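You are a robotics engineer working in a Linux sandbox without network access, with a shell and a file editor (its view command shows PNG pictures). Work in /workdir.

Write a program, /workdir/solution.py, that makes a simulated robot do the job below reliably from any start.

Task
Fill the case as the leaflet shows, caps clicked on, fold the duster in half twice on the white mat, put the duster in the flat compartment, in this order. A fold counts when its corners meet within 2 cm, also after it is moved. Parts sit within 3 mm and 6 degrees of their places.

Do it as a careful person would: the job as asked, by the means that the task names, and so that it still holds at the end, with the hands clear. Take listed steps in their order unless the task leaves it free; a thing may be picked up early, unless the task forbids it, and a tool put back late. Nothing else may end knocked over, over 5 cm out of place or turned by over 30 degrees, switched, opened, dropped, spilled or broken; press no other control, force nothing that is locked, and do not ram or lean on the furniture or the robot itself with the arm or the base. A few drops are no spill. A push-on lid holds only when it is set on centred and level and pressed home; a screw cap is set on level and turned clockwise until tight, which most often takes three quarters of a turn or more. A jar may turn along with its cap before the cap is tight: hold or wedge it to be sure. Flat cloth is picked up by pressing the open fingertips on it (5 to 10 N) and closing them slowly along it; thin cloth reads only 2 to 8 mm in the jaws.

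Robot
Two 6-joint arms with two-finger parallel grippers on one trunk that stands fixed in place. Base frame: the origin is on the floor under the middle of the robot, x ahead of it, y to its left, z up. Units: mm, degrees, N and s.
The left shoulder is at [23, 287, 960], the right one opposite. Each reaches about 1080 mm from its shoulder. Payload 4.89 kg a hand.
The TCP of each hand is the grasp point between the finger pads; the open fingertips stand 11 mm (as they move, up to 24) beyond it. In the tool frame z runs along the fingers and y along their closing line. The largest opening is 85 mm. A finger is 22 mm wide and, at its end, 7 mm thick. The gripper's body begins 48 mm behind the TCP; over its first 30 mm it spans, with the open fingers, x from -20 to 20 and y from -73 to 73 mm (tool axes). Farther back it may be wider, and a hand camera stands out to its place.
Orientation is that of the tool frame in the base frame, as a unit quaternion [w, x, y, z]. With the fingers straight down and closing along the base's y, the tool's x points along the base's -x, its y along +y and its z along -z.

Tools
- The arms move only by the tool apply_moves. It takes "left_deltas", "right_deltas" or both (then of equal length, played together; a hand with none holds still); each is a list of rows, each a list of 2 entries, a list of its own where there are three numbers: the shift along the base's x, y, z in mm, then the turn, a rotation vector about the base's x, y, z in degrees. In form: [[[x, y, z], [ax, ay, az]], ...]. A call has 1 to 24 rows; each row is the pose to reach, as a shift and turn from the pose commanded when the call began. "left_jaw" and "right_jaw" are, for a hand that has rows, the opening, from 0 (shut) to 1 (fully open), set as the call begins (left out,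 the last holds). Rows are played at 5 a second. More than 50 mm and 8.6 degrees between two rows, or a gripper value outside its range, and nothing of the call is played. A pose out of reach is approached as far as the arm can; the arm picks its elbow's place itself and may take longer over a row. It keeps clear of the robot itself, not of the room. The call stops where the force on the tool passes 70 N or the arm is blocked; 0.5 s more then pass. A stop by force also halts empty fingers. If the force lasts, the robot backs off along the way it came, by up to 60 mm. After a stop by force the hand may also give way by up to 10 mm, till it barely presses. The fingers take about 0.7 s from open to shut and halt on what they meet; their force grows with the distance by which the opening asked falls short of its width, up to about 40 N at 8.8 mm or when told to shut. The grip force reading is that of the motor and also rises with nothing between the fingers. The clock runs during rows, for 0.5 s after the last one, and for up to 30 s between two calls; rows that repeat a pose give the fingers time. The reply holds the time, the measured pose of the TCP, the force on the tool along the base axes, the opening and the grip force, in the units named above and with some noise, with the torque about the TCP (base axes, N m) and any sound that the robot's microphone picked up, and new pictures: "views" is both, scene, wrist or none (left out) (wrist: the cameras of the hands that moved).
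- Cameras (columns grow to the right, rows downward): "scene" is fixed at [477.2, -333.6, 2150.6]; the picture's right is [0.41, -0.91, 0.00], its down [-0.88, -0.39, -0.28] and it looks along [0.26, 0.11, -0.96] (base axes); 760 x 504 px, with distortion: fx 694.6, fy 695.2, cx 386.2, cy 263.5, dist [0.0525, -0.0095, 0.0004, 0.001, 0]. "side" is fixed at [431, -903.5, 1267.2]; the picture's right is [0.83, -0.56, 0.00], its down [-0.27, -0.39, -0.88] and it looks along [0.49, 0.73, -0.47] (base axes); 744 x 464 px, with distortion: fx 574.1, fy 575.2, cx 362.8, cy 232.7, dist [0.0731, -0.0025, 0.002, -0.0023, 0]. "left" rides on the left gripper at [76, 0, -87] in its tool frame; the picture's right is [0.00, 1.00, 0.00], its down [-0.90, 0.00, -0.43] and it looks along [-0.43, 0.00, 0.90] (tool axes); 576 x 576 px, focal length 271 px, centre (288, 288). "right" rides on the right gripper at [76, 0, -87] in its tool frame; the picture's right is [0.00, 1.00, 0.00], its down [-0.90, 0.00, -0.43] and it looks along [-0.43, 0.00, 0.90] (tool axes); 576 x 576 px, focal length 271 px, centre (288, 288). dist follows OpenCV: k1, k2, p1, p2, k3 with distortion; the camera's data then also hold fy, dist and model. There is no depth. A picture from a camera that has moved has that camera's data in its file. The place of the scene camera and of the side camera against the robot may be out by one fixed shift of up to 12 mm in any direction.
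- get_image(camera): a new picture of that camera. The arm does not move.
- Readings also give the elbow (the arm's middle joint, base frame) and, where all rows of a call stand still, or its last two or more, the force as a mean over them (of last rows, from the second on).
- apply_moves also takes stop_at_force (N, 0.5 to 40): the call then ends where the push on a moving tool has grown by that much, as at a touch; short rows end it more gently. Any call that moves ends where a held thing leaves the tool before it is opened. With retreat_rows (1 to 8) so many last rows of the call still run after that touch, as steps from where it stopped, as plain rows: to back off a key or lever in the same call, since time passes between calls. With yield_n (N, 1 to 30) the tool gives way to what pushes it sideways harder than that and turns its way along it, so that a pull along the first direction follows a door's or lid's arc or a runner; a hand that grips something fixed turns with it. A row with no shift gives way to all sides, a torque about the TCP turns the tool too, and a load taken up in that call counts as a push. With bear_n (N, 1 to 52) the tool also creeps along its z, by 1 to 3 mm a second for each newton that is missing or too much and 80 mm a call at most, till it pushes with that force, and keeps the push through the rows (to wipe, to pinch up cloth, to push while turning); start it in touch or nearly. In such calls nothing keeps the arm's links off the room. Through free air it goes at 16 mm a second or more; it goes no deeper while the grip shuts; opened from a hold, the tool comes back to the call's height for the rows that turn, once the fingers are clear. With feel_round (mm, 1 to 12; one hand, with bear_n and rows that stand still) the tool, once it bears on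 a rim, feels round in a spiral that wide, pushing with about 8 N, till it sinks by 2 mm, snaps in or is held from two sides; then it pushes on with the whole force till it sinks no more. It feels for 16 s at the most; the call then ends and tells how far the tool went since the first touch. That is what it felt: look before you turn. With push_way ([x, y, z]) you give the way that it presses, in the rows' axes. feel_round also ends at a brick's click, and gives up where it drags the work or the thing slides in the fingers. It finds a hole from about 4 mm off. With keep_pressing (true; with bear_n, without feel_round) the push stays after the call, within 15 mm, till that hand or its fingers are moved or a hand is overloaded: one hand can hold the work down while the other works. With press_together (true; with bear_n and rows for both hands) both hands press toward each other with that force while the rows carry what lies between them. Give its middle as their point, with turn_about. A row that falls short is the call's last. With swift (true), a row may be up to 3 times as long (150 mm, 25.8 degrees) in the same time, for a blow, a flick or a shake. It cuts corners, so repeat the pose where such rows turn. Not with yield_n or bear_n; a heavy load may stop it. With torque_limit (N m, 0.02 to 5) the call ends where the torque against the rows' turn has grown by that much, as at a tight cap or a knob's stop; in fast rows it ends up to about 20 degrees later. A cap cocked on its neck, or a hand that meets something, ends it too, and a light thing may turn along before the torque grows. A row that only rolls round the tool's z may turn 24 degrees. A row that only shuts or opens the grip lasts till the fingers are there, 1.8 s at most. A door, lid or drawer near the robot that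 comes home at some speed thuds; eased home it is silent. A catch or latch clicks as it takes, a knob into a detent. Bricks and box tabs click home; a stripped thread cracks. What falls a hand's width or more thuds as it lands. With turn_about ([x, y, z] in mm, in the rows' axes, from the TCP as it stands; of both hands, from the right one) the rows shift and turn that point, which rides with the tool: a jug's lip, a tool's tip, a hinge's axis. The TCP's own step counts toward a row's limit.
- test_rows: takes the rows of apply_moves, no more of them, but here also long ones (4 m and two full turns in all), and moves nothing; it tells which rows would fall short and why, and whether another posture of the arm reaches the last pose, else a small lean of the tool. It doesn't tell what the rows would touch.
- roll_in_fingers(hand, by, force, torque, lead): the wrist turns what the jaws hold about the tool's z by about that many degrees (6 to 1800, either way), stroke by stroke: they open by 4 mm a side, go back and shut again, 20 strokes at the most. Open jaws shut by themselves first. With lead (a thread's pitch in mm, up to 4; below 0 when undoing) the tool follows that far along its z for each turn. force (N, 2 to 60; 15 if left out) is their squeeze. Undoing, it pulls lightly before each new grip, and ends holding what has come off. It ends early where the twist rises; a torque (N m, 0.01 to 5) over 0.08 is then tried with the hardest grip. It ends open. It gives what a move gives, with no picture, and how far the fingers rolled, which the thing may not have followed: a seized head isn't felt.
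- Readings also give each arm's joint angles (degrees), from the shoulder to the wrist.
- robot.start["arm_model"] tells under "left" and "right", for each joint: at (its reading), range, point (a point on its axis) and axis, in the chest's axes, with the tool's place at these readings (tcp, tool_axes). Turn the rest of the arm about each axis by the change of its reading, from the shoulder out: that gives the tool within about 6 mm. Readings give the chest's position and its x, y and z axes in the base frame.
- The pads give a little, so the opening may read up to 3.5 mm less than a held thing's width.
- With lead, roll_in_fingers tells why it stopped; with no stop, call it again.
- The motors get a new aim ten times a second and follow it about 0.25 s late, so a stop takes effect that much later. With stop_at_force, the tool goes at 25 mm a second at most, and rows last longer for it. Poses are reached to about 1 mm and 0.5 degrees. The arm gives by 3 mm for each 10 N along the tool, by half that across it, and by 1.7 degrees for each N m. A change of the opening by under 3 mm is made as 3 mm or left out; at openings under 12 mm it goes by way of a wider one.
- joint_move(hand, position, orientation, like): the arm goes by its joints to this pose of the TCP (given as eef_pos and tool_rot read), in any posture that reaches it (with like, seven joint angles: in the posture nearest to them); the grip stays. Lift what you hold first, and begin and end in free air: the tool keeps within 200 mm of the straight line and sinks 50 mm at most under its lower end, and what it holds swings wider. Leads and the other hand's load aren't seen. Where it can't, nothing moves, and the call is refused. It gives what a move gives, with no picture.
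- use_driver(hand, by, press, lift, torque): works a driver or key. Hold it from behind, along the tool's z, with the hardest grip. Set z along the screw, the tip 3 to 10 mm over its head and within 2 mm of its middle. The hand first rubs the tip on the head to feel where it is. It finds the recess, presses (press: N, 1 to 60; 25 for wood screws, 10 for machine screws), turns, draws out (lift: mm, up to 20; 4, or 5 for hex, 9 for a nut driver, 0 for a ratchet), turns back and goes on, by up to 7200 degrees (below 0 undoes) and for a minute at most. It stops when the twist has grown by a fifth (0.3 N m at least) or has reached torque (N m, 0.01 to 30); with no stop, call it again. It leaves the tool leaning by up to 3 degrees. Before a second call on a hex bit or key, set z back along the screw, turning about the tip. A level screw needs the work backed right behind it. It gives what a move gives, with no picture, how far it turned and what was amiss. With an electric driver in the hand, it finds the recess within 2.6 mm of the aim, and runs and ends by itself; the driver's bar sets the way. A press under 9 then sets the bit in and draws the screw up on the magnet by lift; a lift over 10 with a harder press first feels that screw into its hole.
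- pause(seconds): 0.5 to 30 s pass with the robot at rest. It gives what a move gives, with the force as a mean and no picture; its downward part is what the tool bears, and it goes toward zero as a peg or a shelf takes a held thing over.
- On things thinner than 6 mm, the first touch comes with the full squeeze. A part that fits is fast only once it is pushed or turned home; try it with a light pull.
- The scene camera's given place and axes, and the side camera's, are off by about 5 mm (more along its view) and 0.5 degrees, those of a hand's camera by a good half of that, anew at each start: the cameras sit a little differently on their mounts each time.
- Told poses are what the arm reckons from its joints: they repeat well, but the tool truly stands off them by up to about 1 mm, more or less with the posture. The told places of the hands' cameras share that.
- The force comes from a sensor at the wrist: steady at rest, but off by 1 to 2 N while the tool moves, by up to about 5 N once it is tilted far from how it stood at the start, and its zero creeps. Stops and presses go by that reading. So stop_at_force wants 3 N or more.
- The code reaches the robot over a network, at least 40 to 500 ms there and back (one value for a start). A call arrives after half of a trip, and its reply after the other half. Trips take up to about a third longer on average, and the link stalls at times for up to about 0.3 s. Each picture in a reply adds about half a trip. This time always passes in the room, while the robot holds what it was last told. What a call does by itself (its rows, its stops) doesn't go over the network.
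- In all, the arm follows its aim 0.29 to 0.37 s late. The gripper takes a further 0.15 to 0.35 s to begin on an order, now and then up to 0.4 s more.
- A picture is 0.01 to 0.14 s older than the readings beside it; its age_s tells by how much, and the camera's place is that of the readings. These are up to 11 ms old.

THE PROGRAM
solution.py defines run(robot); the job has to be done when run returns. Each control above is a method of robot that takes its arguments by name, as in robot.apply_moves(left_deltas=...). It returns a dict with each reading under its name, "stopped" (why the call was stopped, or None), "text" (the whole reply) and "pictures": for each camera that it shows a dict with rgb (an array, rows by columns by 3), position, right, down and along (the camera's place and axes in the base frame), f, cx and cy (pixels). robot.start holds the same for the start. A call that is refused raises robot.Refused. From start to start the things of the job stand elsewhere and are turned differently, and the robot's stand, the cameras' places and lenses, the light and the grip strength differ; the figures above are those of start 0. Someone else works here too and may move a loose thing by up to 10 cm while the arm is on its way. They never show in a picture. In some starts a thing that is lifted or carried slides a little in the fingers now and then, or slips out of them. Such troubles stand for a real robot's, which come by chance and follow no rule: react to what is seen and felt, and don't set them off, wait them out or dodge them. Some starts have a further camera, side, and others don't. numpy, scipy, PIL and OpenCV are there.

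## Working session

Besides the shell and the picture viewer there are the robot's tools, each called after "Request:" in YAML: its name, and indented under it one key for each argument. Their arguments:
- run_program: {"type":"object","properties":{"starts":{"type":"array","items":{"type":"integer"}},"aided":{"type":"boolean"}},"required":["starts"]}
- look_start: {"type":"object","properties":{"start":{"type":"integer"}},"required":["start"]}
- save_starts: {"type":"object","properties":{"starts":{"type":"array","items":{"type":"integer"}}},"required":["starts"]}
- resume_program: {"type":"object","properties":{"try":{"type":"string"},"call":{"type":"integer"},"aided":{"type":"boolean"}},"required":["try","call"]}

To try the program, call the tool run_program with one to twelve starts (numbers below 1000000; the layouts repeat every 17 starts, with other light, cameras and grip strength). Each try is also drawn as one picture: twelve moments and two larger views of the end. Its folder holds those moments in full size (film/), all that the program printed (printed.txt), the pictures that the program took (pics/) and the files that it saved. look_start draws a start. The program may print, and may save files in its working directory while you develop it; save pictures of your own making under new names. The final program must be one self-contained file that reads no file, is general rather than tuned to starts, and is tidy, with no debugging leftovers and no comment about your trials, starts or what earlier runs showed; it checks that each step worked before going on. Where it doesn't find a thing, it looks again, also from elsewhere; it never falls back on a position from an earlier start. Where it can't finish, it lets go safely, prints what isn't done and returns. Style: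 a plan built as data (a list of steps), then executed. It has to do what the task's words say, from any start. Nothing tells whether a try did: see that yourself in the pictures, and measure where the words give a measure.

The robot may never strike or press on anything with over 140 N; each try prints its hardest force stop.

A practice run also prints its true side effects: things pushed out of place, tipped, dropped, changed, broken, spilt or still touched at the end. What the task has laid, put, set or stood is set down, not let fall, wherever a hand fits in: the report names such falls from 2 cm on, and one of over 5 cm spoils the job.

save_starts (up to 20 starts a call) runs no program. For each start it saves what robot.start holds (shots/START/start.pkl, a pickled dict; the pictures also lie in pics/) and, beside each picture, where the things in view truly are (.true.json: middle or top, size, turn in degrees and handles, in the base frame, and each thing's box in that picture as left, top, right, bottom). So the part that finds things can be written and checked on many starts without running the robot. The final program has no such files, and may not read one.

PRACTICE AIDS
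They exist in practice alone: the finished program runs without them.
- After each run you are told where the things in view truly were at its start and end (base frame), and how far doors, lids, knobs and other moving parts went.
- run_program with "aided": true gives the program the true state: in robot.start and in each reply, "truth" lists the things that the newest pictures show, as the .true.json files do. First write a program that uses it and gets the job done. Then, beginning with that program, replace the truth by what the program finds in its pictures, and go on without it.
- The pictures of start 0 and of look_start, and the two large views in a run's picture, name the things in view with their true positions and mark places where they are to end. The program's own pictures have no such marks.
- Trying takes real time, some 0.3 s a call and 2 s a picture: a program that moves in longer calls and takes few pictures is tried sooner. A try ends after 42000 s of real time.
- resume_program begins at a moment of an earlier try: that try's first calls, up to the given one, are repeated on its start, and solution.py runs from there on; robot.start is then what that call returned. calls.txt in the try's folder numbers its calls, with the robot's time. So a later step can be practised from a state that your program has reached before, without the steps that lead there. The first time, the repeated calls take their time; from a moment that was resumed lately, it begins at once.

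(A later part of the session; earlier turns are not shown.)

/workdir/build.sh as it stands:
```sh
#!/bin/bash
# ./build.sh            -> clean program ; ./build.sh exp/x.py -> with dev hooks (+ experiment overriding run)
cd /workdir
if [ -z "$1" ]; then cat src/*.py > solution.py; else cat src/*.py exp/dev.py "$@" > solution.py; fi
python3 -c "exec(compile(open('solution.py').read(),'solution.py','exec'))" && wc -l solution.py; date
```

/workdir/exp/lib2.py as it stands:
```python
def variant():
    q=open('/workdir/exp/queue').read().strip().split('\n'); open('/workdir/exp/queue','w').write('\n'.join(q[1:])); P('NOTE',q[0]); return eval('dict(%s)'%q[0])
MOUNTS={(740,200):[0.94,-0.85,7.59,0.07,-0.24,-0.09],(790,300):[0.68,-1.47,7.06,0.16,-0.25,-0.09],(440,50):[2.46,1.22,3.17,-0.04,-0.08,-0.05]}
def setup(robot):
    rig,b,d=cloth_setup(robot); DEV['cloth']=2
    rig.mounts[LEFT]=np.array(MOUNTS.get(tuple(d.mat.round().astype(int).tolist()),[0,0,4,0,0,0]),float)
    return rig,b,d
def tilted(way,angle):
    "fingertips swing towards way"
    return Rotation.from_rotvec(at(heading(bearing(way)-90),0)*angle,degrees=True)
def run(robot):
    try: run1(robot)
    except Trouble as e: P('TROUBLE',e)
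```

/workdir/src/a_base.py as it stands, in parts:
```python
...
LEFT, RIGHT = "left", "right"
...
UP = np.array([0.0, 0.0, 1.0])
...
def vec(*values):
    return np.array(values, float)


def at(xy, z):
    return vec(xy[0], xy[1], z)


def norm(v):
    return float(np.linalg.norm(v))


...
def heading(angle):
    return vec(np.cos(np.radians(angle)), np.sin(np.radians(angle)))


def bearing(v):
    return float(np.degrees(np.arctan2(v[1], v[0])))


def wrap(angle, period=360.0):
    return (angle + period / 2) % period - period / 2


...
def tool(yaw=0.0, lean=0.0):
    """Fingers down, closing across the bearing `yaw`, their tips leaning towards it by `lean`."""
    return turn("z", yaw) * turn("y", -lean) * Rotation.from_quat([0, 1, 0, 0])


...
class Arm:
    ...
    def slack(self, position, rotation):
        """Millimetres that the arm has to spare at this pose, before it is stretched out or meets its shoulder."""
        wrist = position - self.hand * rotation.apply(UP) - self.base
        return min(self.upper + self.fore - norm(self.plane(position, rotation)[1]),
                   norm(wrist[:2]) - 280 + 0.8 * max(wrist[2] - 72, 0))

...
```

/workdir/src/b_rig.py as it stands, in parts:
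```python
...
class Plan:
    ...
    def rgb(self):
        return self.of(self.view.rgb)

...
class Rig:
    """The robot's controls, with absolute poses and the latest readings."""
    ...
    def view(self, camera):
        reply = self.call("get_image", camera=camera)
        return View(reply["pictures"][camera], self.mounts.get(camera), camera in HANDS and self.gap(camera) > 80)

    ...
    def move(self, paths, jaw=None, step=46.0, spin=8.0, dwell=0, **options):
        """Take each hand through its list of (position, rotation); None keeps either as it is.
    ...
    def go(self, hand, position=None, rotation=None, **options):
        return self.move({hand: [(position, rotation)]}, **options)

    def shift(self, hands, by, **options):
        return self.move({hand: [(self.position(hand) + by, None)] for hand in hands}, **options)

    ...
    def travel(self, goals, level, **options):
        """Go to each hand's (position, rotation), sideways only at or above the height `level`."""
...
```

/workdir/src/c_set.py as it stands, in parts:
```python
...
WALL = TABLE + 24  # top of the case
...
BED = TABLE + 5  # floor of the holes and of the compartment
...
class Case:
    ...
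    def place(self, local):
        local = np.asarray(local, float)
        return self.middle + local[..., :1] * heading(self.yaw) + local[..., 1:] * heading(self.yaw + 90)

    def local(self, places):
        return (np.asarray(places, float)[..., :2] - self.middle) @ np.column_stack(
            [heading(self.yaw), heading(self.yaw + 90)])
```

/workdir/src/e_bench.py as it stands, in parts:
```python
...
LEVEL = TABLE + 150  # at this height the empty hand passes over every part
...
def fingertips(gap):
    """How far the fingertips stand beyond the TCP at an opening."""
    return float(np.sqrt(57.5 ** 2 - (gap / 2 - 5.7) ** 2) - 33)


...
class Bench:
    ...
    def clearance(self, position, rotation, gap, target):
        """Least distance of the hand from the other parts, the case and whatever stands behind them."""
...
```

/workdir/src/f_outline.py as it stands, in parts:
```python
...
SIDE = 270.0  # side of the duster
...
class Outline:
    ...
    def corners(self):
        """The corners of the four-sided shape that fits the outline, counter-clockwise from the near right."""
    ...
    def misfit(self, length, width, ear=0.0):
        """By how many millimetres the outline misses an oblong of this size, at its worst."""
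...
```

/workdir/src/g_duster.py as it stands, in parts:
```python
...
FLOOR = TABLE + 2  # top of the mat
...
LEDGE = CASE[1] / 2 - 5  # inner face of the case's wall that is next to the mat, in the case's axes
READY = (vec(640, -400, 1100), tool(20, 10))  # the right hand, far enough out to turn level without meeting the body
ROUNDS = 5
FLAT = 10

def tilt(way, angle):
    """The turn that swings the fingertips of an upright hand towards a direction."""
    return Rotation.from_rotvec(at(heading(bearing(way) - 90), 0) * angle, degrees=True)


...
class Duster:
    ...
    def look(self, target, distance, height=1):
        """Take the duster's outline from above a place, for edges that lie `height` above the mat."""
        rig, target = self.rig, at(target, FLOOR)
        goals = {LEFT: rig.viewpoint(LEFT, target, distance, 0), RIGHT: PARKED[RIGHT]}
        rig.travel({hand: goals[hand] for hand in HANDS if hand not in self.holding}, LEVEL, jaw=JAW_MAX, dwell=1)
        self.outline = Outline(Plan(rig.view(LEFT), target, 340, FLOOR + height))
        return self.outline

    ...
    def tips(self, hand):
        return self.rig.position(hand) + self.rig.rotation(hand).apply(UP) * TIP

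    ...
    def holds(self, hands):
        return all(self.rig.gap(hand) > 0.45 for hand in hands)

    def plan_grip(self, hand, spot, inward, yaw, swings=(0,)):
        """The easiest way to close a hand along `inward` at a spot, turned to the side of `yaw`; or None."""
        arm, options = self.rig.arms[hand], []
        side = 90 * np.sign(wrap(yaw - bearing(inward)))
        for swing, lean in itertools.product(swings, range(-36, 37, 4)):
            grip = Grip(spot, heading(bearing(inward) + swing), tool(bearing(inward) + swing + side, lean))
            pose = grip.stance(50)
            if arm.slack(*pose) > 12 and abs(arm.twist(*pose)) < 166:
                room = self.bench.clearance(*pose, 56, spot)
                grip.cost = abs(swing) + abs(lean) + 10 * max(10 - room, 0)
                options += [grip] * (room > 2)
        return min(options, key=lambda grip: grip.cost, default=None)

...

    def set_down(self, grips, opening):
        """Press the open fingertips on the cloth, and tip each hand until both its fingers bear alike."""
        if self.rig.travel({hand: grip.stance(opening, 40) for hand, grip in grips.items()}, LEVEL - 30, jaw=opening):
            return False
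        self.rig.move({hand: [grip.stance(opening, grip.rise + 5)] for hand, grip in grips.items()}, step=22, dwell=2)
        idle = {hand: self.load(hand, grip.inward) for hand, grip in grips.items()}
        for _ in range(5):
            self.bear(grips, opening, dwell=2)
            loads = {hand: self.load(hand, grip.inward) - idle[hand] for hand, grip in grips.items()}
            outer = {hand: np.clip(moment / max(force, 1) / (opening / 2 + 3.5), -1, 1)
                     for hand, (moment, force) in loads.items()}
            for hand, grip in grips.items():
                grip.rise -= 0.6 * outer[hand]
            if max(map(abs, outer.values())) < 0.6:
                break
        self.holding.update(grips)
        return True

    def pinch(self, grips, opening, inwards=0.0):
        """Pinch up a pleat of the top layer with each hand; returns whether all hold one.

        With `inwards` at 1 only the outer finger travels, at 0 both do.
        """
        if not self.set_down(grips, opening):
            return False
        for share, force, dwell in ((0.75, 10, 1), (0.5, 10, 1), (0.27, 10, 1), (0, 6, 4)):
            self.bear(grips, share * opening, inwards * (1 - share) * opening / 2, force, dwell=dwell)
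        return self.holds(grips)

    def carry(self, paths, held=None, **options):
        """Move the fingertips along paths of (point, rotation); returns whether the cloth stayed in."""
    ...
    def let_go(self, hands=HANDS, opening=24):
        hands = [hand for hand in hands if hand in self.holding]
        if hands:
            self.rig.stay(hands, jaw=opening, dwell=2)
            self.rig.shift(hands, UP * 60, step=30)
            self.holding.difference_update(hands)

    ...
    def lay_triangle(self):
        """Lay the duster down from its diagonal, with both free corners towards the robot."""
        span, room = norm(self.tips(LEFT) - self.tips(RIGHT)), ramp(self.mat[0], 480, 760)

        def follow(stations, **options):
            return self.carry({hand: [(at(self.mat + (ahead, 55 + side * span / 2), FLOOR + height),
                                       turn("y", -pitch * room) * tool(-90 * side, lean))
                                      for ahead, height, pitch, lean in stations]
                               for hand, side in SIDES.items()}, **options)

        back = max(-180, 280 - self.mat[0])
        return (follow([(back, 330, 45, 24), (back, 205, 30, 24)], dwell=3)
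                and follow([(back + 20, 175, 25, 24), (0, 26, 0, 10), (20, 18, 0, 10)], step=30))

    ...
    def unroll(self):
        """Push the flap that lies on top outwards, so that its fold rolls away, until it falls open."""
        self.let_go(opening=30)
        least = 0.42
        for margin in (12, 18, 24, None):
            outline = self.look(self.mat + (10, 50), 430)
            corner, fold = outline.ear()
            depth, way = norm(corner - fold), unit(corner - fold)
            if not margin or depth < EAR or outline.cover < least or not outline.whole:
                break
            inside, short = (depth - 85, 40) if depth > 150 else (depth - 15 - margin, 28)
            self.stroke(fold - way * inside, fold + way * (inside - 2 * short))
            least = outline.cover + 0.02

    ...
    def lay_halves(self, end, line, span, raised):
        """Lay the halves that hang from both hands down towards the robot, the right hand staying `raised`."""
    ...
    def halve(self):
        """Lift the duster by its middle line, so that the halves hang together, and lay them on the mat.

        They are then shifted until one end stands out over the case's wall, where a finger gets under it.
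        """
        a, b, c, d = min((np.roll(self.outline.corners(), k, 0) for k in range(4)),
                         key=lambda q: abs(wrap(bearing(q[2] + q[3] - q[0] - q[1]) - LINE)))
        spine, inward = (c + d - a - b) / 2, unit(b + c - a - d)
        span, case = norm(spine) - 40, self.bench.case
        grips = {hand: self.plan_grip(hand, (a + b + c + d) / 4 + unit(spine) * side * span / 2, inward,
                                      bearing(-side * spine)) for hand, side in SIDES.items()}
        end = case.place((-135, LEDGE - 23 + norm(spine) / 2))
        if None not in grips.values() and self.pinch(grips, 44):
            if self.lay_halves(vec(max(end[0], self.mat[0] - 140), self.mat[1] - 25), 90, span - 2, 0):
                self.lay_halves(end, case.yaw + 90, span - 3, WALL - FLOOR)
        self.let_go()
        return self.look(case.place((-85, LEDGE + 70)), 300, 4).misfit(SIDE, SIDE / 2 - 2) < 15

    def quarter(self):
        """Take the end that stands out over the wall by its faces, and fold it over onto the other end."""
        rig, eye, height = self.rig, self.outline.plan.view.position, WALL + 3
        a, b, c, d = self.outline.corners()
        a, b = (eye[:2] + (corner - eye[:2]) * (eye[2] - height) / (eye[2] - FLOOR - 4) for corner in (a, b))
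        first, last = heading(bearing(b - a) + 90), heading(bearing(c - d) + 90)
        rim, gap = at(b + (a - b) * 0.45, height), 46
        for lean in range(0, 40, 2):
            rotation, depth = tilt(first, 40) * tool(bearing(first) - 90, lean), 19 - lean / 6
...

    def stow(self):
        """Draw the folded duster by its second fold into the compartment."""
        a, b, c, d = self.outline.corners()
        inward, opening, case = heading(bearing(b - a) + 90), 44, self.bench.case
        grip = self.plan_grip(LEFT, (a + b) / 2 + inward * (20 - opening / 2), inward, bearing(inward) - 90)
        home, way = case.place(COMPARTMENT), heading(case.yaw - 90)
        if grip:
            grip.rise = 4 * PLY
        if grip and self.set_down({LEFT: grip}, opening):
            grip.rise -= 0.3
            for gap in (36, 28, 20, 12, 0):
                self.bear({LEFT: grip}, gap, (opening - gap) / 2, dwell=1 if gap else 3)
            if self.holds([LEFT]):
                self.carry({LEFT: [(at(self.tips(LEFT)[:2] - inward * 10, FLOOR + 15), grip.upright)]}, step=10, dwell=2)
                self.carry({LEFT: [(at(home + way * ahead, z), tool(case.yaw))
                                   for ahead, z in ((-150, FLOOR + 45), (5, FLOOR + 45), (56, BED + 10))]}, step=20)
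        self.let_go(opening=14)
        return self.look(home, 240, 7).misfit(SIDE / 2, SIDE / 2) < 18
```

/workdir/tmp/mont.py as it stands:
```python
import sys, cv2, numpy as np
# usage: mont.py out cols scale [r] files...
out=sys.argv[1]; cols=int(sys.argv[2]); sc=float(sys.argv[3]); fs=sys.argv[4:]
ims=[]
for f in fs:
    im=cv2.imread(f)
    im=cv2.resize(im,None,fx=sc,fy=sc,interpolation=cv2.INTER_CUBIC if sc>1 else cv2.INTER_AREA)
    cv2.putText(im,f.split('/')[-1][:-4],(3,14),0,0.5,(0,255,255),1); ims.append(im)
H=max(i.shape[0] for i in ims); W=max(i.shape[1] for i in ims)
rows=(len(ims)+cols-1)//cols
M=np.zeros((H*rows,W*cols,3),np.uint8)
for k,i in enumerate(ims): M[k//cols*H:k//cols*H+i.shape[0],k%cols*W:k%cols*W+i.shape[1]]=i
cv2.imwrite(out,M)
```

```bash
cd /workdir && python3 - <<'E'
s=open('src/g_duster.py').read()
old=s[s.index('    def quarter(self):'):s.index('    def stow(self):')]
new='''    def take_end(self, rim):
        """Slip a finger under the end that stands out over the case's wall, and shut the other on it.

        Returns the hand's lean, or None if it holds nothing.
        """
        rig, case = self.rig, self.bench.case
        way, (along, across) = heading(case.yaw + 90), case.local(rim)
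        slant, low = tilt(way, SLANT), BED + 6.5

        def pose(before, z, gap=44):
            rotation = slant * tool(case.yaw, lean)
            edge = at(case.place((along, LEDGE - before)), z) + slant.apply(UP) * 11 * np.sin(np.radians(lean))
            return edge + rotation.apply(vec(0, gap / 2, -fingertips(gap))), rotation

        outside = LEDGE - across + 10
        for lean in range(0, 40, 2):
            if rig.arms[LEFT].slack(*pose(outside, low + 30)) > 12:
                break
        rig.travel({LEFT: pose(outside, low + 30)}, LEVEL - 30, jaw=44)
        rig.move({LEFT: [pose(outside, low + 8), pose(outside, low)]}, step=12, dwell=1)
        rig.move({LEFT: [pose(5, low), pose(5, low), pose(3, WALL + 1)]}, step=7)
        for gap in (30, 16, 0):
            rig.go(LEFT, *pose(3, WALL + 1, gap), jaw=gap, dwell=1 if gap else 3)
        self.holding.add(LEFT)
        return lean if self.holds([LEFT]) else None

    def quarter(self):
        """Take the end that lies on the wall by its faces, and fold it over onto the other end."""
        rig, eye = self.rig, self.outline.plan.view.position
        a, b, c, d = self.outline.corners()
        a, b = (eye[:2] + (corner - eye[:2]) * (eye[2] - WALL) / (eye[2] - FLOOR - 4) for corner in (a, b))
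        lean = self.take_end(b + (a - b) * 0.45)
        first, last = self.bench.case.yaw + 90, bearing(c - d) + 90
        if lean is not None:
            start, end = self.tips(LEFT)[:2], c + (d - c) * 0.45 - heading(last) * 17
            arc = ((0.08, 58, 30), (0.25, 84, 8), (0.48, 96, -12), (0.72, 80, -32), (0.91, 44, -45), (1, 11, -45))
            self.carry({LEFT: [(at(start + (end - start) * f, FLOOR + z),
                                tilt(heading(first + wrap(last - first) * f), angle)
                                * tool(first + wrap(last - first) * f - 90, lean * max(1 - 1.4 * f, 0)))
                               for f, z, angle in arc]}, step=28, dwell=1)
            rig.shift([LEFT], rig.rotation(LEFT).apply(vec(0, -10, 0)), jaw=20, dwell=2)
            rig.shift([LEFT], at(heading(last) * 36, 8), step=12)
        self.let_go()
        return self.look((c + d) / 2 - heading(last) * 60, 240, 4).misfit(SIDE / 2, SIDE / 2) < 15

'''
s=s.replace(old,new)
s=s.replace("ROUNDS = 5\n","SLANT = 45.0  # of the hand that reaches under the duster's end\nOVERHANG = 15.0\nROUNDS = 5\n")
s=s.replace("LEDGE - 23 + norm(spine) / 2","LEDGE - OVERHANG + norm(spine) / 2")
s=s.replace("room = self.bench.clearance(*pose, 56, spot)","room = self.bench.clearance(*pose, 56, self.mat + (190, 0))")
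s=s.replace("(ahead, 55 + side * span / 2)","(ahead, 32 + side * span / 2)")
s=s.replace("back = max(-180, 280 - self.mat[0])","back = max(-200, 280 - self.mat[0])")
s=s.replace("(0, 26, 0, 10), (20, 18, 0, 10)]","(-20, 26, 0, 10), (0, 18, 0, 10)]")
s=s.replace("self.look(self.mat + (10, 50), 430)","self.look(self.mat + (-5, 30), 430)")
open('src/g_duster.py','w').write(s)
E
cat > exp/x_q.py <<'E'
def shoot(rig,tag,cams=(LEFT,)):
    for c in cams:
        v=rig.view(c); im=v.rgb[:,:,::-1].copy(); im=np.clip(im*(250/np.percentile(im,97)),0,255).astype(np.uint8)
        if c==LEFT: im=im[140:460,130:450]
        cv2.putText(im,tag,(5,40),0,0.6,(0,0,255),1); cv2.imwrite('o%03d%s.png'%(DEV['n'],c[0]),cv2.resize(im,(580,580)))
def watch(rig,names):
    mv=Rig.move
    def m(s,*a,**k):
        r=mv(s,*a,**k); fr=[f.name for f in traceback.extract_stack()]
        if any(n in fr for n in names) and 'look' not in fr and 'travel' not in fr and 'let_go' not in fr: shoot(rig,fr[-2])
        return r
    Rig.move=m
def run1(robot):
    rig,b,d=setup(robot); rig.mounts[LEFT]=np.array([1.85,1.39,3.58,0.14,-0.19,-0.09]); b.case=Case((880.2,-168.3),-6.3)
    globals().update(variant()); d.holding={LEFT,RIGHT}; case=b.case
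    d.lay_halves(case.place((-135,LEDGE-OVERHANG+261.7/2)),case.yaw+90,220.7,WALL-FLOOR); d.let_go()
    d.look(case.place((-85, LEDGE + 70)), 300, 4).misfit(SIDE, SIDE / 2 - 2)
    watch(rig,['quarter'])
    if d.quarter() or d.outline.cover<0.3: d.stow()
E
echo "OVERHANG=15" > exp/queue
./build.sh exp/lib2.py exp/x_q.py
```

```text
1719 solution.py
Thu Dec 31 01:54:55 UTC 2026
```

Request:
resume_program:
  try: "053_start0"
  call: 88
  aided: true

```text
start 0: the program ran to its end; ended at 266 s after 43 calls; force stops 0; side effects: none; picture: runs/054_start0/film.png
truly, at the start (base frame, mm): eyepiece case middle [882.0, -169.0, 752.0], turned -96.0 degrees; red eyepiece middle [910.0, -326.0, 771.0], turned -176.0 degrees; yellow eyepiece middle [762.0, -402.0, 771.0], turned -169.0 degrees; blue eyepiece middle [667.0, -198.0, 771.0], turned -129.0 degrees; brass extender tube middle [1026.0, -401.0, 779.0], turned 170.0 degrees; lens fluid bottle middle [706.0, -368.0, 780.0], turned 64.0 degrees; orange dust blower middle [855.0, -508.0, 791.0], turned 147.0 degrees; white eye cap middle [765.0, -501.0, 747.0], turned -102.0 degrees; white eye cap middle [832.0, -350.0, 747.0], turned -149.0 degrees; white eye cap middle [924.0, -410.0, 747.0], turned 7.0 degrees; green tube cap middle [992.0, -506.0, 747.0], turned 25.0 degrees; teal bottle cap middle [984.0, -344.0, 747.0], turned -167.0 degrees; duster middle [827.0, 130.0, 757.0], its own corners [[807.0, 209.0, 743.0], [818.0, 131.0, 743.0], [890.0, 9.0, 743.0], [773.0, 90.0, 743.0]], 23% lying open; white mat top [840.0, 150.0, 742.0], turned -90.0 degrees; flat compartment top [816.0, -162.0, 745.0], turned -96.0 degrees
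truly, at the end (base frame, mm): eyepiece case middle [882.0, -169.0, 752.0], turned -96.0 degrees; red eyepiece middle [910.0, -326.0, 771.0], turned -176.0 degrees; yellow eyepiece middle [762.0, -402.0, 771.0], turned -169.0 degrees; blue eyepiece middle [667.0, -198.0, 771.0], turned -129.0 degrees; brass extender tube middle [1026.0, -401.0, 779.0], turned 170.0 degrees; lens fluid bottle middle [706.0, -368.0, 780.0], turned 64.0 degrees; orange dust blower middle [855.0, -508.0, 791.0], turned 147.0 degrees; white eye cap middle [765.0, -501.0, 747.0], turned -102.0 degrees; white eye cap middle [832.0, -350.0, 747.0], turned -149.0 degrees; white eye cap middle [924.0, -410.0, 747.0], turned 7.0 degrees; green tube cap middle [992.0, -506.0, 747.0], turned 25.0 degrees; teal bottle cap middle [984.0, -344.0, 747.0], turned -167.0 degrees; duster middle [835.0, 115.0, 745.0], its own corners [[903.0, 170.0, 745.0], [903.0, 161.0, 744.0], [907.0, 177.0, 746.0], [904.0, 167.0, 743.0]], 26% lying open; flat compartment top [816.0, -162.0, 745.0], turned -96.0 degrees; eyepiece leaflet middle [1190.0, -144.0, 873.0], turned -91.0 degrees
```

```bash
cd /workdir; cat runs/054_start0/log.txt | sed 's/ F\[[^]]*\]//g; s/set_down/sd/; s/lay_halves/lh/' | grep -v 'get_image' | cut -c1-200 | head -60; python3 tmp/mont.py tmp/m.png 5 0.6 runs/054_start0/o*.png
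```

```text
NOTE OVERHANG=15
===== lh [83.7, 220.7, 22.0]
#1 t=197 r=1619 lh/carry  l[768.4 235.4 930.8] g2.4/5 r[767.7  13.6 930.9] g2.0/40 [[778,-17,783],[784,-12,785],[799,260,787],[778,258,785]] 0.12 z920 
#2 t=200 r=1647 lh/carry  l[925.  139.7 930.5] g2.4/5 r[900.5 -82.6 952.5] g2.0/40 [[891,-106,805],[922,-115,811],[951,152,785],[932,150,783]] 0.12 z941 
#3 t=202 r=1672 lh/carry  l[932.4 138.9 899.7] g2.4/6 r[907.3 -84.2 920.9] g2.0/40 [[899,-109,773],[922,-116,779],[954,152,753],[937,150,752]] 0.11 z909 
#4 t=205 r=1710 lh/carry  l[780.8 164.8 772.7] g2.4/6 r[756.4 -54.  794.2] g2.0/40 [[871,-95,752],[876,-93,767],[907,174,747],[904,167,744]] 0.48 z783 
#5 t=207 r=1732 run1/let_go  l[780.9 165.  772.4] g24.5/0 r[756.5 -53.9 794.3] g24.0/0 [[872,-95,754],[877,-92,768],[907,174,747],[904,166,744]] 0.49 z778 
#6 t=208 r=1742 run1/let_go  l[780.7 165.1 831.9] g24.5/0 r[756.9 -54.  854.6] g24.0/0 [[872,-95,754],[877,-92,768],[907,174,747],[904,167,744]] 0.49 z778 
#7 t=213 r=1755 run1/look  l[836.5   3.7 957.5] g85.2/0 r[ 299.1 -680.1 1079.7] g85.2/0 [[872,-95,754],[877,-92,768],[907,174,747],[904,167,744]] 0.49 z778 
OUTLINE o008 cover 0.491 whole True ear 16 
  QUAD sides [134, 265, 130, 271] gaps [1, 2, 0, 1] TRUE d [8, 15, 262, 264, 269, 271] [[-7,1,12],[-2,4,26],[4,5,5],[1,-2,2]]
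  >> misfit 4.7
===== quarter []
#9 t=216 r=1767 take_end/m  l[803.5 -96.3 814.7] g44.4/0 [[872,-95,754],[877,-92,768],[907,174,747],[904,167,744]] 0.49 z778 
#10 t=218 r=1774 take_end/m  l[804.9 -95.  784.1] g44.4/0 [[872,-95,754],[877,-92,768],[907,174,747],[904,167,744]] 0.49 z778 
#12 t=221 r=1793 take_end/m  l[806.6 -71.4 797.6] g44.4/0 [[878,-74,780],[884,-65,776],[907,174,747],[904,167,744]] 0.48 z782 
#14 t=222 r=1810 take_end/m  l[806.5 -76.1 794.6] g30.4/0 [[878,-74,780],[884,-65,776],[907,174,747],[904,167,744]] 0.48 z782 
#16 t=224 r=1827 take_end/m  l[804.4 -81.4 789.8] g16.3/0 [[878,-74,780],[884,-65,776],[907,174,747],[904,167,744]] 0.48 z782 
#18 t=226 r=1852 take_end/m  l[805.1 -87.2 785.4] g2.0/40 [[877,-84,777],[882,-77,779],[907,174,747],[904,167,744]] 0.48 z782 
#20 t=231 r=1906 carry/m  l[844.2 174.8 767.9] g2.0/40 [[895,161,751],[890,157,745],[907,174,747],[904,166,743]] 0.26 z773 
#22 t=233 r=1927 quarter/m  l[844.1 167.6 775.3] g20.1/0 [[888,158,746],[895,157,745],[907,174,747],[904,167,743]] 0.26 z772 
#24 t=235 r=1946 quarter/m  l[847.9 203.6 783.2] g20.1/0 [[900,168,745],[901,156,744],[907,174,745],[904,167,743]] 0.26 z758 
#26 t=237 r=1951 let_go/m  l[847.9 203.5 783.1] g24.0/0 [[900,168,745],[901,156,744],[907,174,745],[904,167,743]] 0.26 z758 
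#27 t=238 r=1954 let_go/m  l[848.2 203.5 842.5] g24.0/0 [[900,168,745],[901,156,744],[907,174,745],[904,167,743]] 0.26 z758 
#28 t=241 r=1961 look/m  l[882.4 116.  894.6] g85.2/0 r[ 300.2 -679.9 1080.3] g85.2/0 [[900,168,745],[901,156,744],[907,174,745],[904,167,743]] 0.26 z758 
OUTLINE o029 cover 0.247 whole True ear 9 
  QUAD sides [137, 137, 130, 134] gaps [4, 3, 1, 2] TRUE d [5, 8, 9, 11, 12, 19] [[-2,-4,3],[-1,-16,2],[5,2,3],[2,-5,1]]
  >> misfit 4.8
===== stow []
#30 t=244 r=1968 sd/m  l[824.8  41.8 803.7] g44.4/0 [[900,168,745],[901,156,744],[907,174,745],[904,167,743]] 0.26 z758 
#31 t=246 r=1979 sd/m  l[824.9  41.  771.2] g44.4/0 [[900,168,745],[901,156,744],[907,174,745],[904,167,743]] 0.26 z758 
#32 t=247 r=1993 bear/m  l[825.1  40.7 764.7] g44.9/1 [[900,169,745],[901,156,744],[907,174,745],[904,167,743]] 0.27 z758 
#33 t=248 r=2004 bear/m  l[825.9  43.7 765.6] g36.4/3 [[901,168,745],[901,156,745],[907,174,745],[904,167,743]] 0.27 z757 
#34 t=250 r=2020 bear/m  l[826.2  48.8 766.6] g28.1/2 [[901,168,745],[901,156,745],[907,174,745],[904,167,743]] 0.27 z757 
#35 t=252 r=2031 bear/m  l[826.7  51.8 767.1] g20.7/2 [[901,168,745],[901,156,744],[907,174,745],[904,167,743]] 0.26 z757 
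#36 t=253 r=2041 bear/m  l[826.5  54.4 767.9] g12.1/4 [[901,167,745],[901,156,745],[907,174,746],[904,167,743]] 0.26 z764 
#37 t=255 r=2053 bear/m  l[827.7  61.9 767.8] g2.7/4 [[904,166,745],[903,160,744],[908,177,746],[905,167,743]] 0.25 z769 
#38 t=256 r=2063 carry/m  l[826.2  57.7 775.4] g0.0/32 [[903,170,745],[903,161,744],[907,177,746],[904,167,743]] 0.26 z755 STOP 4 (left hand): the held thing left the tool
#39 t=260 r=2073 carry/m  l[ 801.3 -210.3  777.1] g0.0/32 [[903,170,745],[903,161,744],[907,177,746],[904,167,743]] 0.26 z755 
#40 t=262 r=2076 let_go/m  l[ 801.3 -210.2  776.9] g13.9/0 [[903,170,745],[903,161,744],[907,177,746],[904,167,743]] 0.26 z755 
#41 t=263 r=2079 let_go/m  l[ 801.4 -210.2  836.6] g13.9/0 [[903,170,745],[903,161,744],[907,177,746],[904,167,743]] 0.26 z755 
#42 t=265 r=2082 look/m  l[ 808.6 -161.4  902.2] g85.2/0 r[ 300.3 -679.8 1079.7] g85.2/0 [[903,170,745],[903,161,744],[907,177,746],[904,167,743]] 0.26 z755 
OUTLINE o043 cover 0.069 whole False ear 66
  >> misfit 99
```

View /workdir/tmp/m.png

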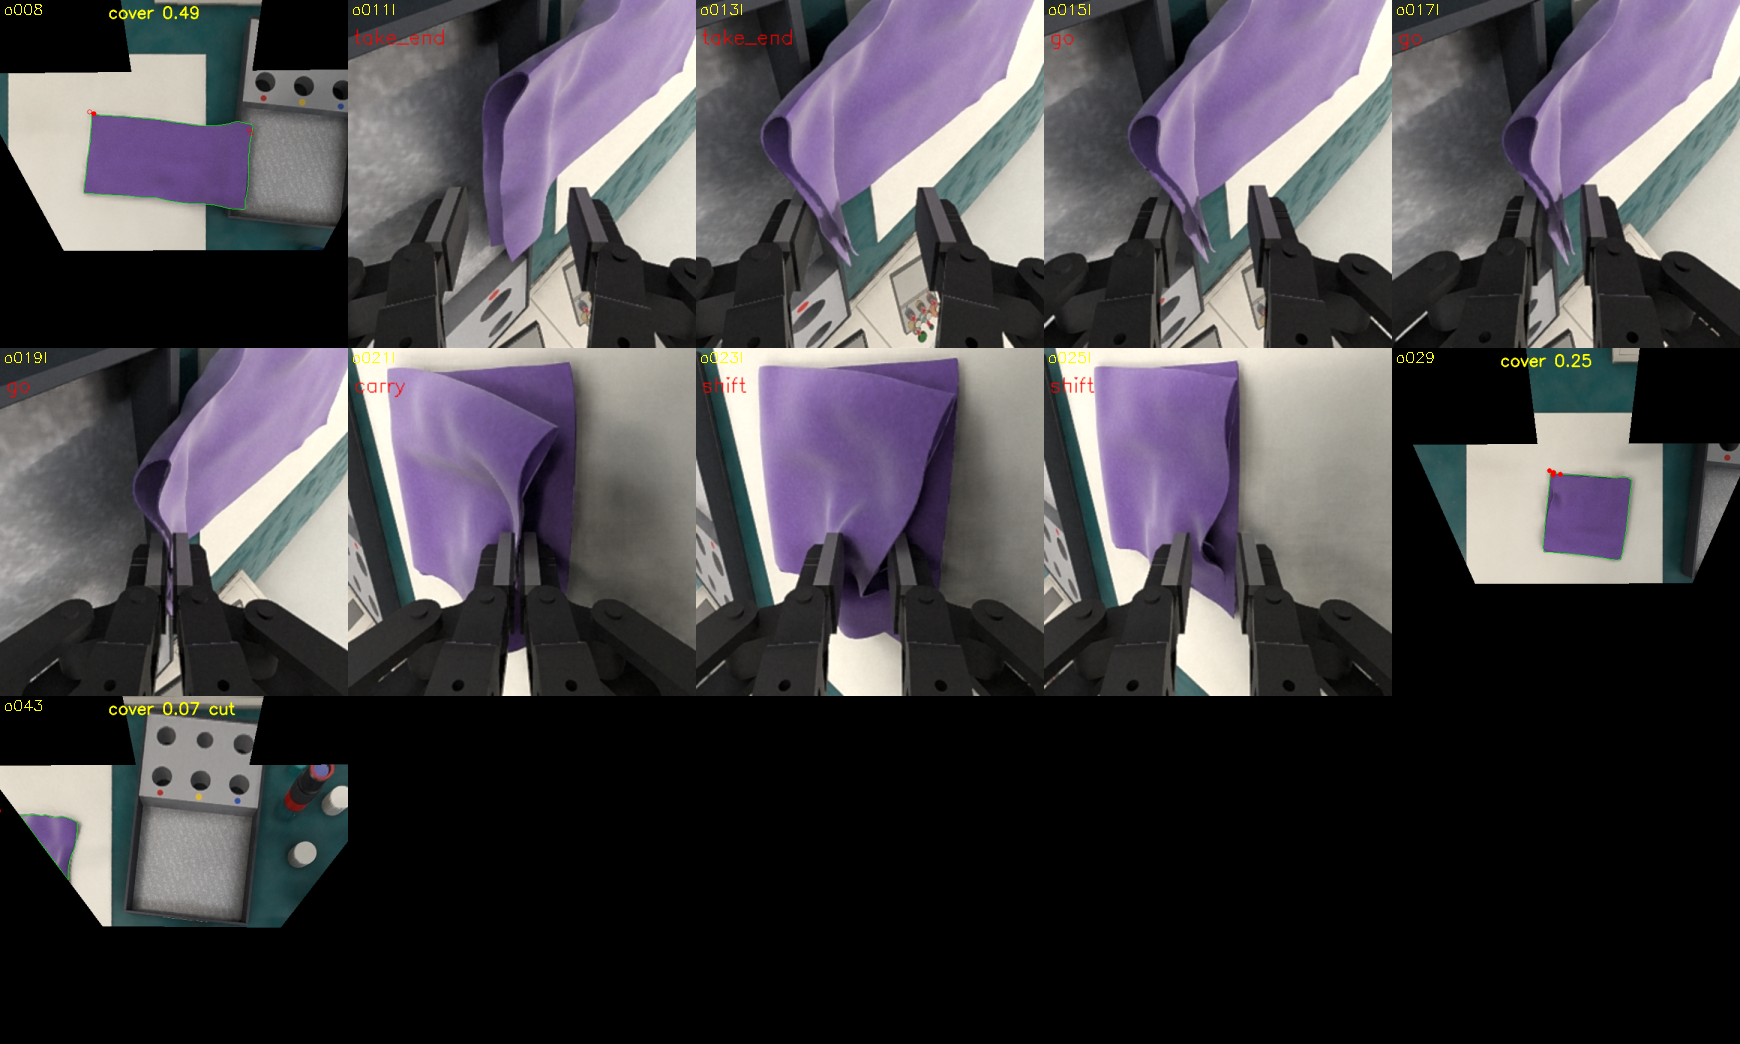

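```bash
cd /workdir && python3 - <<'E'
s=open('src/g_duster.py').read()
s=s.replace("""        for share, force, dwell in ((0.75, 10, 1), (0.5, 10, 1), (0.27, 10, 1), (0, 6, 4)):""","""        for share, force, dwell in ((0.75, 10, 1), (0.5, 10, 1), (0.27, 10, 1), (0.11, 8, 2), (0, 6, 3)):""")
s=s.replace("for gap in (30, 16, 0):","for gap in (30, 16, 5, 0):")
s=s.replace("heading(last) * 17","heading(last) * 11")
s=s.replace("for gap in (36, 28, 20, 12, 0):","for gap in (36, 28, 20, 12, 5, 0):")
s=s.replace("inward * (20 - opening / 2)","inward * (DEEP - opening / 2)")
s=s.replace("ROUNDS = 5\n","DEEP = 20\nROUNDS = 5\n")
open('src/g_duster.py','w').write(s)
s=open('exp/x_q.py').read()
s=s.replace("watch(rig,['quarter'])","watch(rig,['stow'])")
open('exp/x_q.py','w').write(s)
E
echo "OVERHANG=14,DEEP=22" > exp/queue
./build.sh exp/lib2.py exp/x_q.py
```

```text
1720 solution.py
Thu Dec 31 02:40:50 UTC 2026
```

Request:
resume_program:
  try: "053_start0"
  call: 88
  aided: true

```text
start 0: the program ran to its end; ended at 272 s after 47 calls; force stops 0; side effects: none; picture: runs/055_start0/film.png
truly, at the start (base frame, mm): eyepiece case middle [882.0, -169.0, 752.0], turned -96.0 degrees; red eyepiece middle [910.0, -326.0, 771.0], turned -176.0 degrees; yellow eyepiece middle [762.0, -402.0, 771.0], turned -169.0 degrees; blue eyepiece middle [667.0, -198.0, 771.0], turned -129.0 degrees; brass extender tube middle [1026.0, -401.0, 779.0], turned 170.0 degrees; lens fluid bottle middle [706.0, -368.0, 780.0], turned 64.0 degrees; orange dust blower middle [855.0, -508.0, 791.0], turned 147.0 degrees; white eye cap middle [765.0, -501.0, 747.0], turned -102.0 degrees; white eye cap middle [832.0, -350.0, 747.0], turned -149.0 degrees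; white eye cap middle [924.0, -410.0, 747.0], turned 7.0 degrees; green tube cap middle [992.0, -506.0, 747.0], turned 25.0 degrees; teal bottle cap middle [984.0, -344.0, 747.0], turned -167.0 degrees; duster middle [827.0, 130.0, 757.0], its own corners [[807.0, 209.0, 743.0], [818.0, 131.0, 743.0], [890.0, 9.0, 743.0], [773.0, 90.0, 743.0]], 23% lying open; white mat top [840.0, 150.0, 742.0], turned -90.0 degrees; flat compartment top [816.0, -162.0, 745.0], turned -96.0 degrees
truly, at the end (base frame, mm): eyepiece case middle [882.0, -169.0, 752.0], turned -96.0 degrees; red eyepiece middle [910.0, -326.0, 771.0], turned -176.0 degrees; yellow eyepiece middle [762.0, -402.0, 771.0], turned -169.0 degrees; blue eyepiece middle [667.0, -198.0, 771.0], turned -129.0 degrees; brass extender tube middle [1026.0, -401.0, 779.0], turned 170.0 degrees; lens fluid bottle middle [706.0, -368.0, 780.0], turned 64.0 degrees; orange dust blower middle [855.0, -508.0, 791.0], turned 147.0 degrees; white eye cap middle [765.0, -501.0, 747.0], turned -102.0 degrees; white eye cap middle [832.0, -350.0, 747.0], turned -149.0 degrees; white eye cap middle [924.0, -410.0, 747.0], turned 7.0 degrees; green tube cap middle [992.0, -506.0, 747.0], turned 25.0 degrees; teal bottle cap middle [984.0, -344.0, 747.0], turned -167.0 degrees; duster middle [828.0, -172.0, 748.0], its own corners [[911.0, -135.0, 747.0], [909.0, -139.0, 747.0], [908.0, -123.0, 750.0], [905.0, -125.0, 746.0]], 26% lying open; white mat top [840.0, 150.0, 742.0], turned -90.0 degrees; flat compartment top [816.0, -162.0, 745.0], turned -96.0 degrees; eyepiece leaflet middle [1190.0, -144.0, 873.0], turned -91.0 degrees
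```

```bash
cd /workdir && cat > tmp/lg.sh <<'E'
#!/bin/bash
# compact log: tmp/lg.sh RUN [from-pattern]
sed -n "/${2:-.}/,\$p" /workdir/runs/$1*/log.txt | sed 's/ F\[[^]]*\]//g; s/set_down/sd/; s/lay_halves/lh/; s/ r\[ *\(299\|300\)[^]]*\] g8[45].[0-9]\/0//' | grep -v 'get_image' | cut -c1-${W:-190}
E
chmod +x tmp/lg.sh; tmp/lg.sh 055 OUTLINE | head -50; python3 tmp/mont.py tmp/m.png 5 0.6 runs/055_start0/o*.png
```

```text
OUTLINE o008 cover 0.494 whole True ear 16 
  QUAD sides [134, 269, 130, 271] gaps [1, 0, 1, 0] TRUE d [9, 11, 261, 265, 269, 274] [[-6,2,19],[-1,7,27],[5,6,5],[2,-2,2]]
  >> misfit 2.9
===== quarter []
#9 t=216 r=109 take_end/m  l[804.4 -96.9 814.8] g44.4/0 [[873,-96,761],[878,-91,769],[908,175,747],[905,167,744]] 0.50 z778 
#10 t=218 r=112 take_end/m  l[804.4 -96.5 784.3] g44.4/0 [[873,-96,761],[878,-91,769],[908,175,747],[905,167,744]] 0.50 z778 
#11 t=220 r=119 take_end/m  l[808.3 -71.  797.5] g44.4/0 [[878,-78,779],[884,-67,778],[908,175,747],[905,167,744]] 0.48 z781 
#12 t=222 r=125 take_end/m  l[806.1 -76.7 794.2] g30.4/0 [[878,-77,779],[884,-67,778],[908,175,747],[905,167,744]] 0.48 z781 
#13 t=223 r=130 take_end/m  l[804.9 -81.4 790. ] g16.3/0 [[878,-77,779],[884,-67,778],[908,175,747],[905,167,744]] 0.48 z781 
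#14 t=224 r=136 take_end/m  l[804.5 -86.  785. ] g4.8/0 [[878,-80,778],[884,-71,779],[908,175,747],[905,167,744]] 0.48 z781 
#15 t=226 r=145 take_end/m  l[805.8 -85.6 786.5] g2.0/40 [[878,-82,777],[884,-74,779],[908,175,747],[905,167,744]] 0.49 z782 
#16 t=230 r=168 carry/m  l[845.7 180.5 767.9] g2.0/40 [[899,142,753],[903,161,745],[907,174,747],[905,167,743]] 0.25 z778 
#17 t=232 r=177 quarter/m  l[844.8 173.9 775.1] g20.1/0 [[905,165,746],[906,167,745],[907,176,746],[905,167,743]] 0.26 z764 
#18 t=234 r=184 quarter/m  l[849.1 209.  782.7] g20.1/0 [[906,170,745],[907,168,745],[907,176,745],[905,167,743]] 0.26 z763 
#19 t=235 r=186 let_go/m  l[849.2 209.  782.6] g24.0/0 [[906,170,745],[907,168,745],[907,176,745],[905,167,743]] 0.26 z763 
#20 t=237 r=188 let_go/m  l[848.9 209.  843. ] g24.0/0 [[906,170,745],[907,168,745],[907,176,745],[905,167,743]] 0.26 z763 
#21 t=239 r=191 look/m  l[882.8 117.7 893.2] g85.2/0 [[906,170,745],[907,168,745],[907,176,745],[905,167,743]] 0.26 z763 
OUTLINE o022 cover 0.248 whole True ear 14 
  QUAD sides [138, 132, 131, 138] gaps [3, 2, 0, 6] TRUE d [2, 3, 4, 6, 8, 9] [[3,-2,3],[4,-4,3],[4,4,3],[2,-5,1]]
  >> misfit 6.2
===== stow []
#23 t=242 r=197 sd/m  l[826.8  46.2 804.6] g44.4/0 [[906,170,745],[907,168,745],[907,176,745],[905,167,743]] 0.26 z763 
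#24 t=244 r=202 sd/m  l[826.   45.9 771.1] g44.4/0 [[906,170,745],[907,168,745],[907,176,745],[905,167,743]] 0.26 z763 
#26 t=246 r=212 bear/m  l[825.8  46.  764.7] g44.9/2 [[907,171,745],[907,168,745],[907,176,745],[905,167,743]] 0.26 z762 
#28 t=248 r=221 bear/m  l[826.5  48.2 765.9] g36.7/3 [[907,170,746],[907,168,745],[907,175,745],[905,167,743]] 0.27 z760 
#30 t=250 r=229 bear/m  l[827.1  53.8 766.4] g28.4/2 [[907,170,746],[907,168,745],[907,175,745],[905,167,743]] 0.26 z761 
#32 t=251 r=240 bear/m  l[827.2  57.2 767.2] g19.2/5 [[908,170,746],[907,168,745],[907,175,745],[905,167,743]] 0.25 z766 
#34 t=254 r=259 bear/m  l[828.3  62.  767. ] g11.2/1 [[909,169,746],[908,167,745],[907,175,745],[905,167,743]] 0.24 z779 
#36 t=255 r=278 bear/m  l[828.2  63.6 767.2] g7.1/9 [[909,169,746],[908,166,745],[907,175,745],[905,167,743]] 0.24 z778 
#38 t=257 r=306 bear/m  l[828.   66.1 767.5] g6.8/7 [[909,170,746],[908,167,745],[907,176,745],[905,167,743]] 0.24 z779 
#40 t=260 r=342 carry/m  l[827.3  61.2 775.3] g3.2/40 [[910,161,745],[908,161,744],[907,172,746],[905,167,743]] 0.23 z783 
#42 t=265 r=395 carry/m  l[ 801.1 -209.9  778.8] g3.2/39 [[910,-134,747],[909,-138,747],[908,-122,750],[905,-124,746]] 0.22 z784 
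#44 t=268 r=428 let_go/m  l[ 801.  -210.5  779.5] g13.9/0 [[911,-135,747],[909,-139,747],[908,-123,750],[905,-125,746]] 0.23 z780 
#45 t=269 r=438 let_go/m  l[ 800.9 -210.4  836.6] g13.9/0 [[911,-135,747],[909,-139,747],[908,-123,750],[905,-125,746]] 0.26 z764 
#46 t=271 r=442 look/m  l[ 808.2 -160.8  902. ] g85.2/0 [[911,-135,747],[909,-139,747],[908,-123,750],[905,-125,746]] 0.26 z764 
OUTLINE o047 cover 0.252 whole True ear 12 
  QUAD sides [134, 135, 140, 133] gaps [2, 1, 5, 3] TRUE d [4, 5, 12, 13, 15, 16] [[3,-8,5],[1,-12,5],[0,4,8],[-3,2,4]]
  >> misfit 4.7
```

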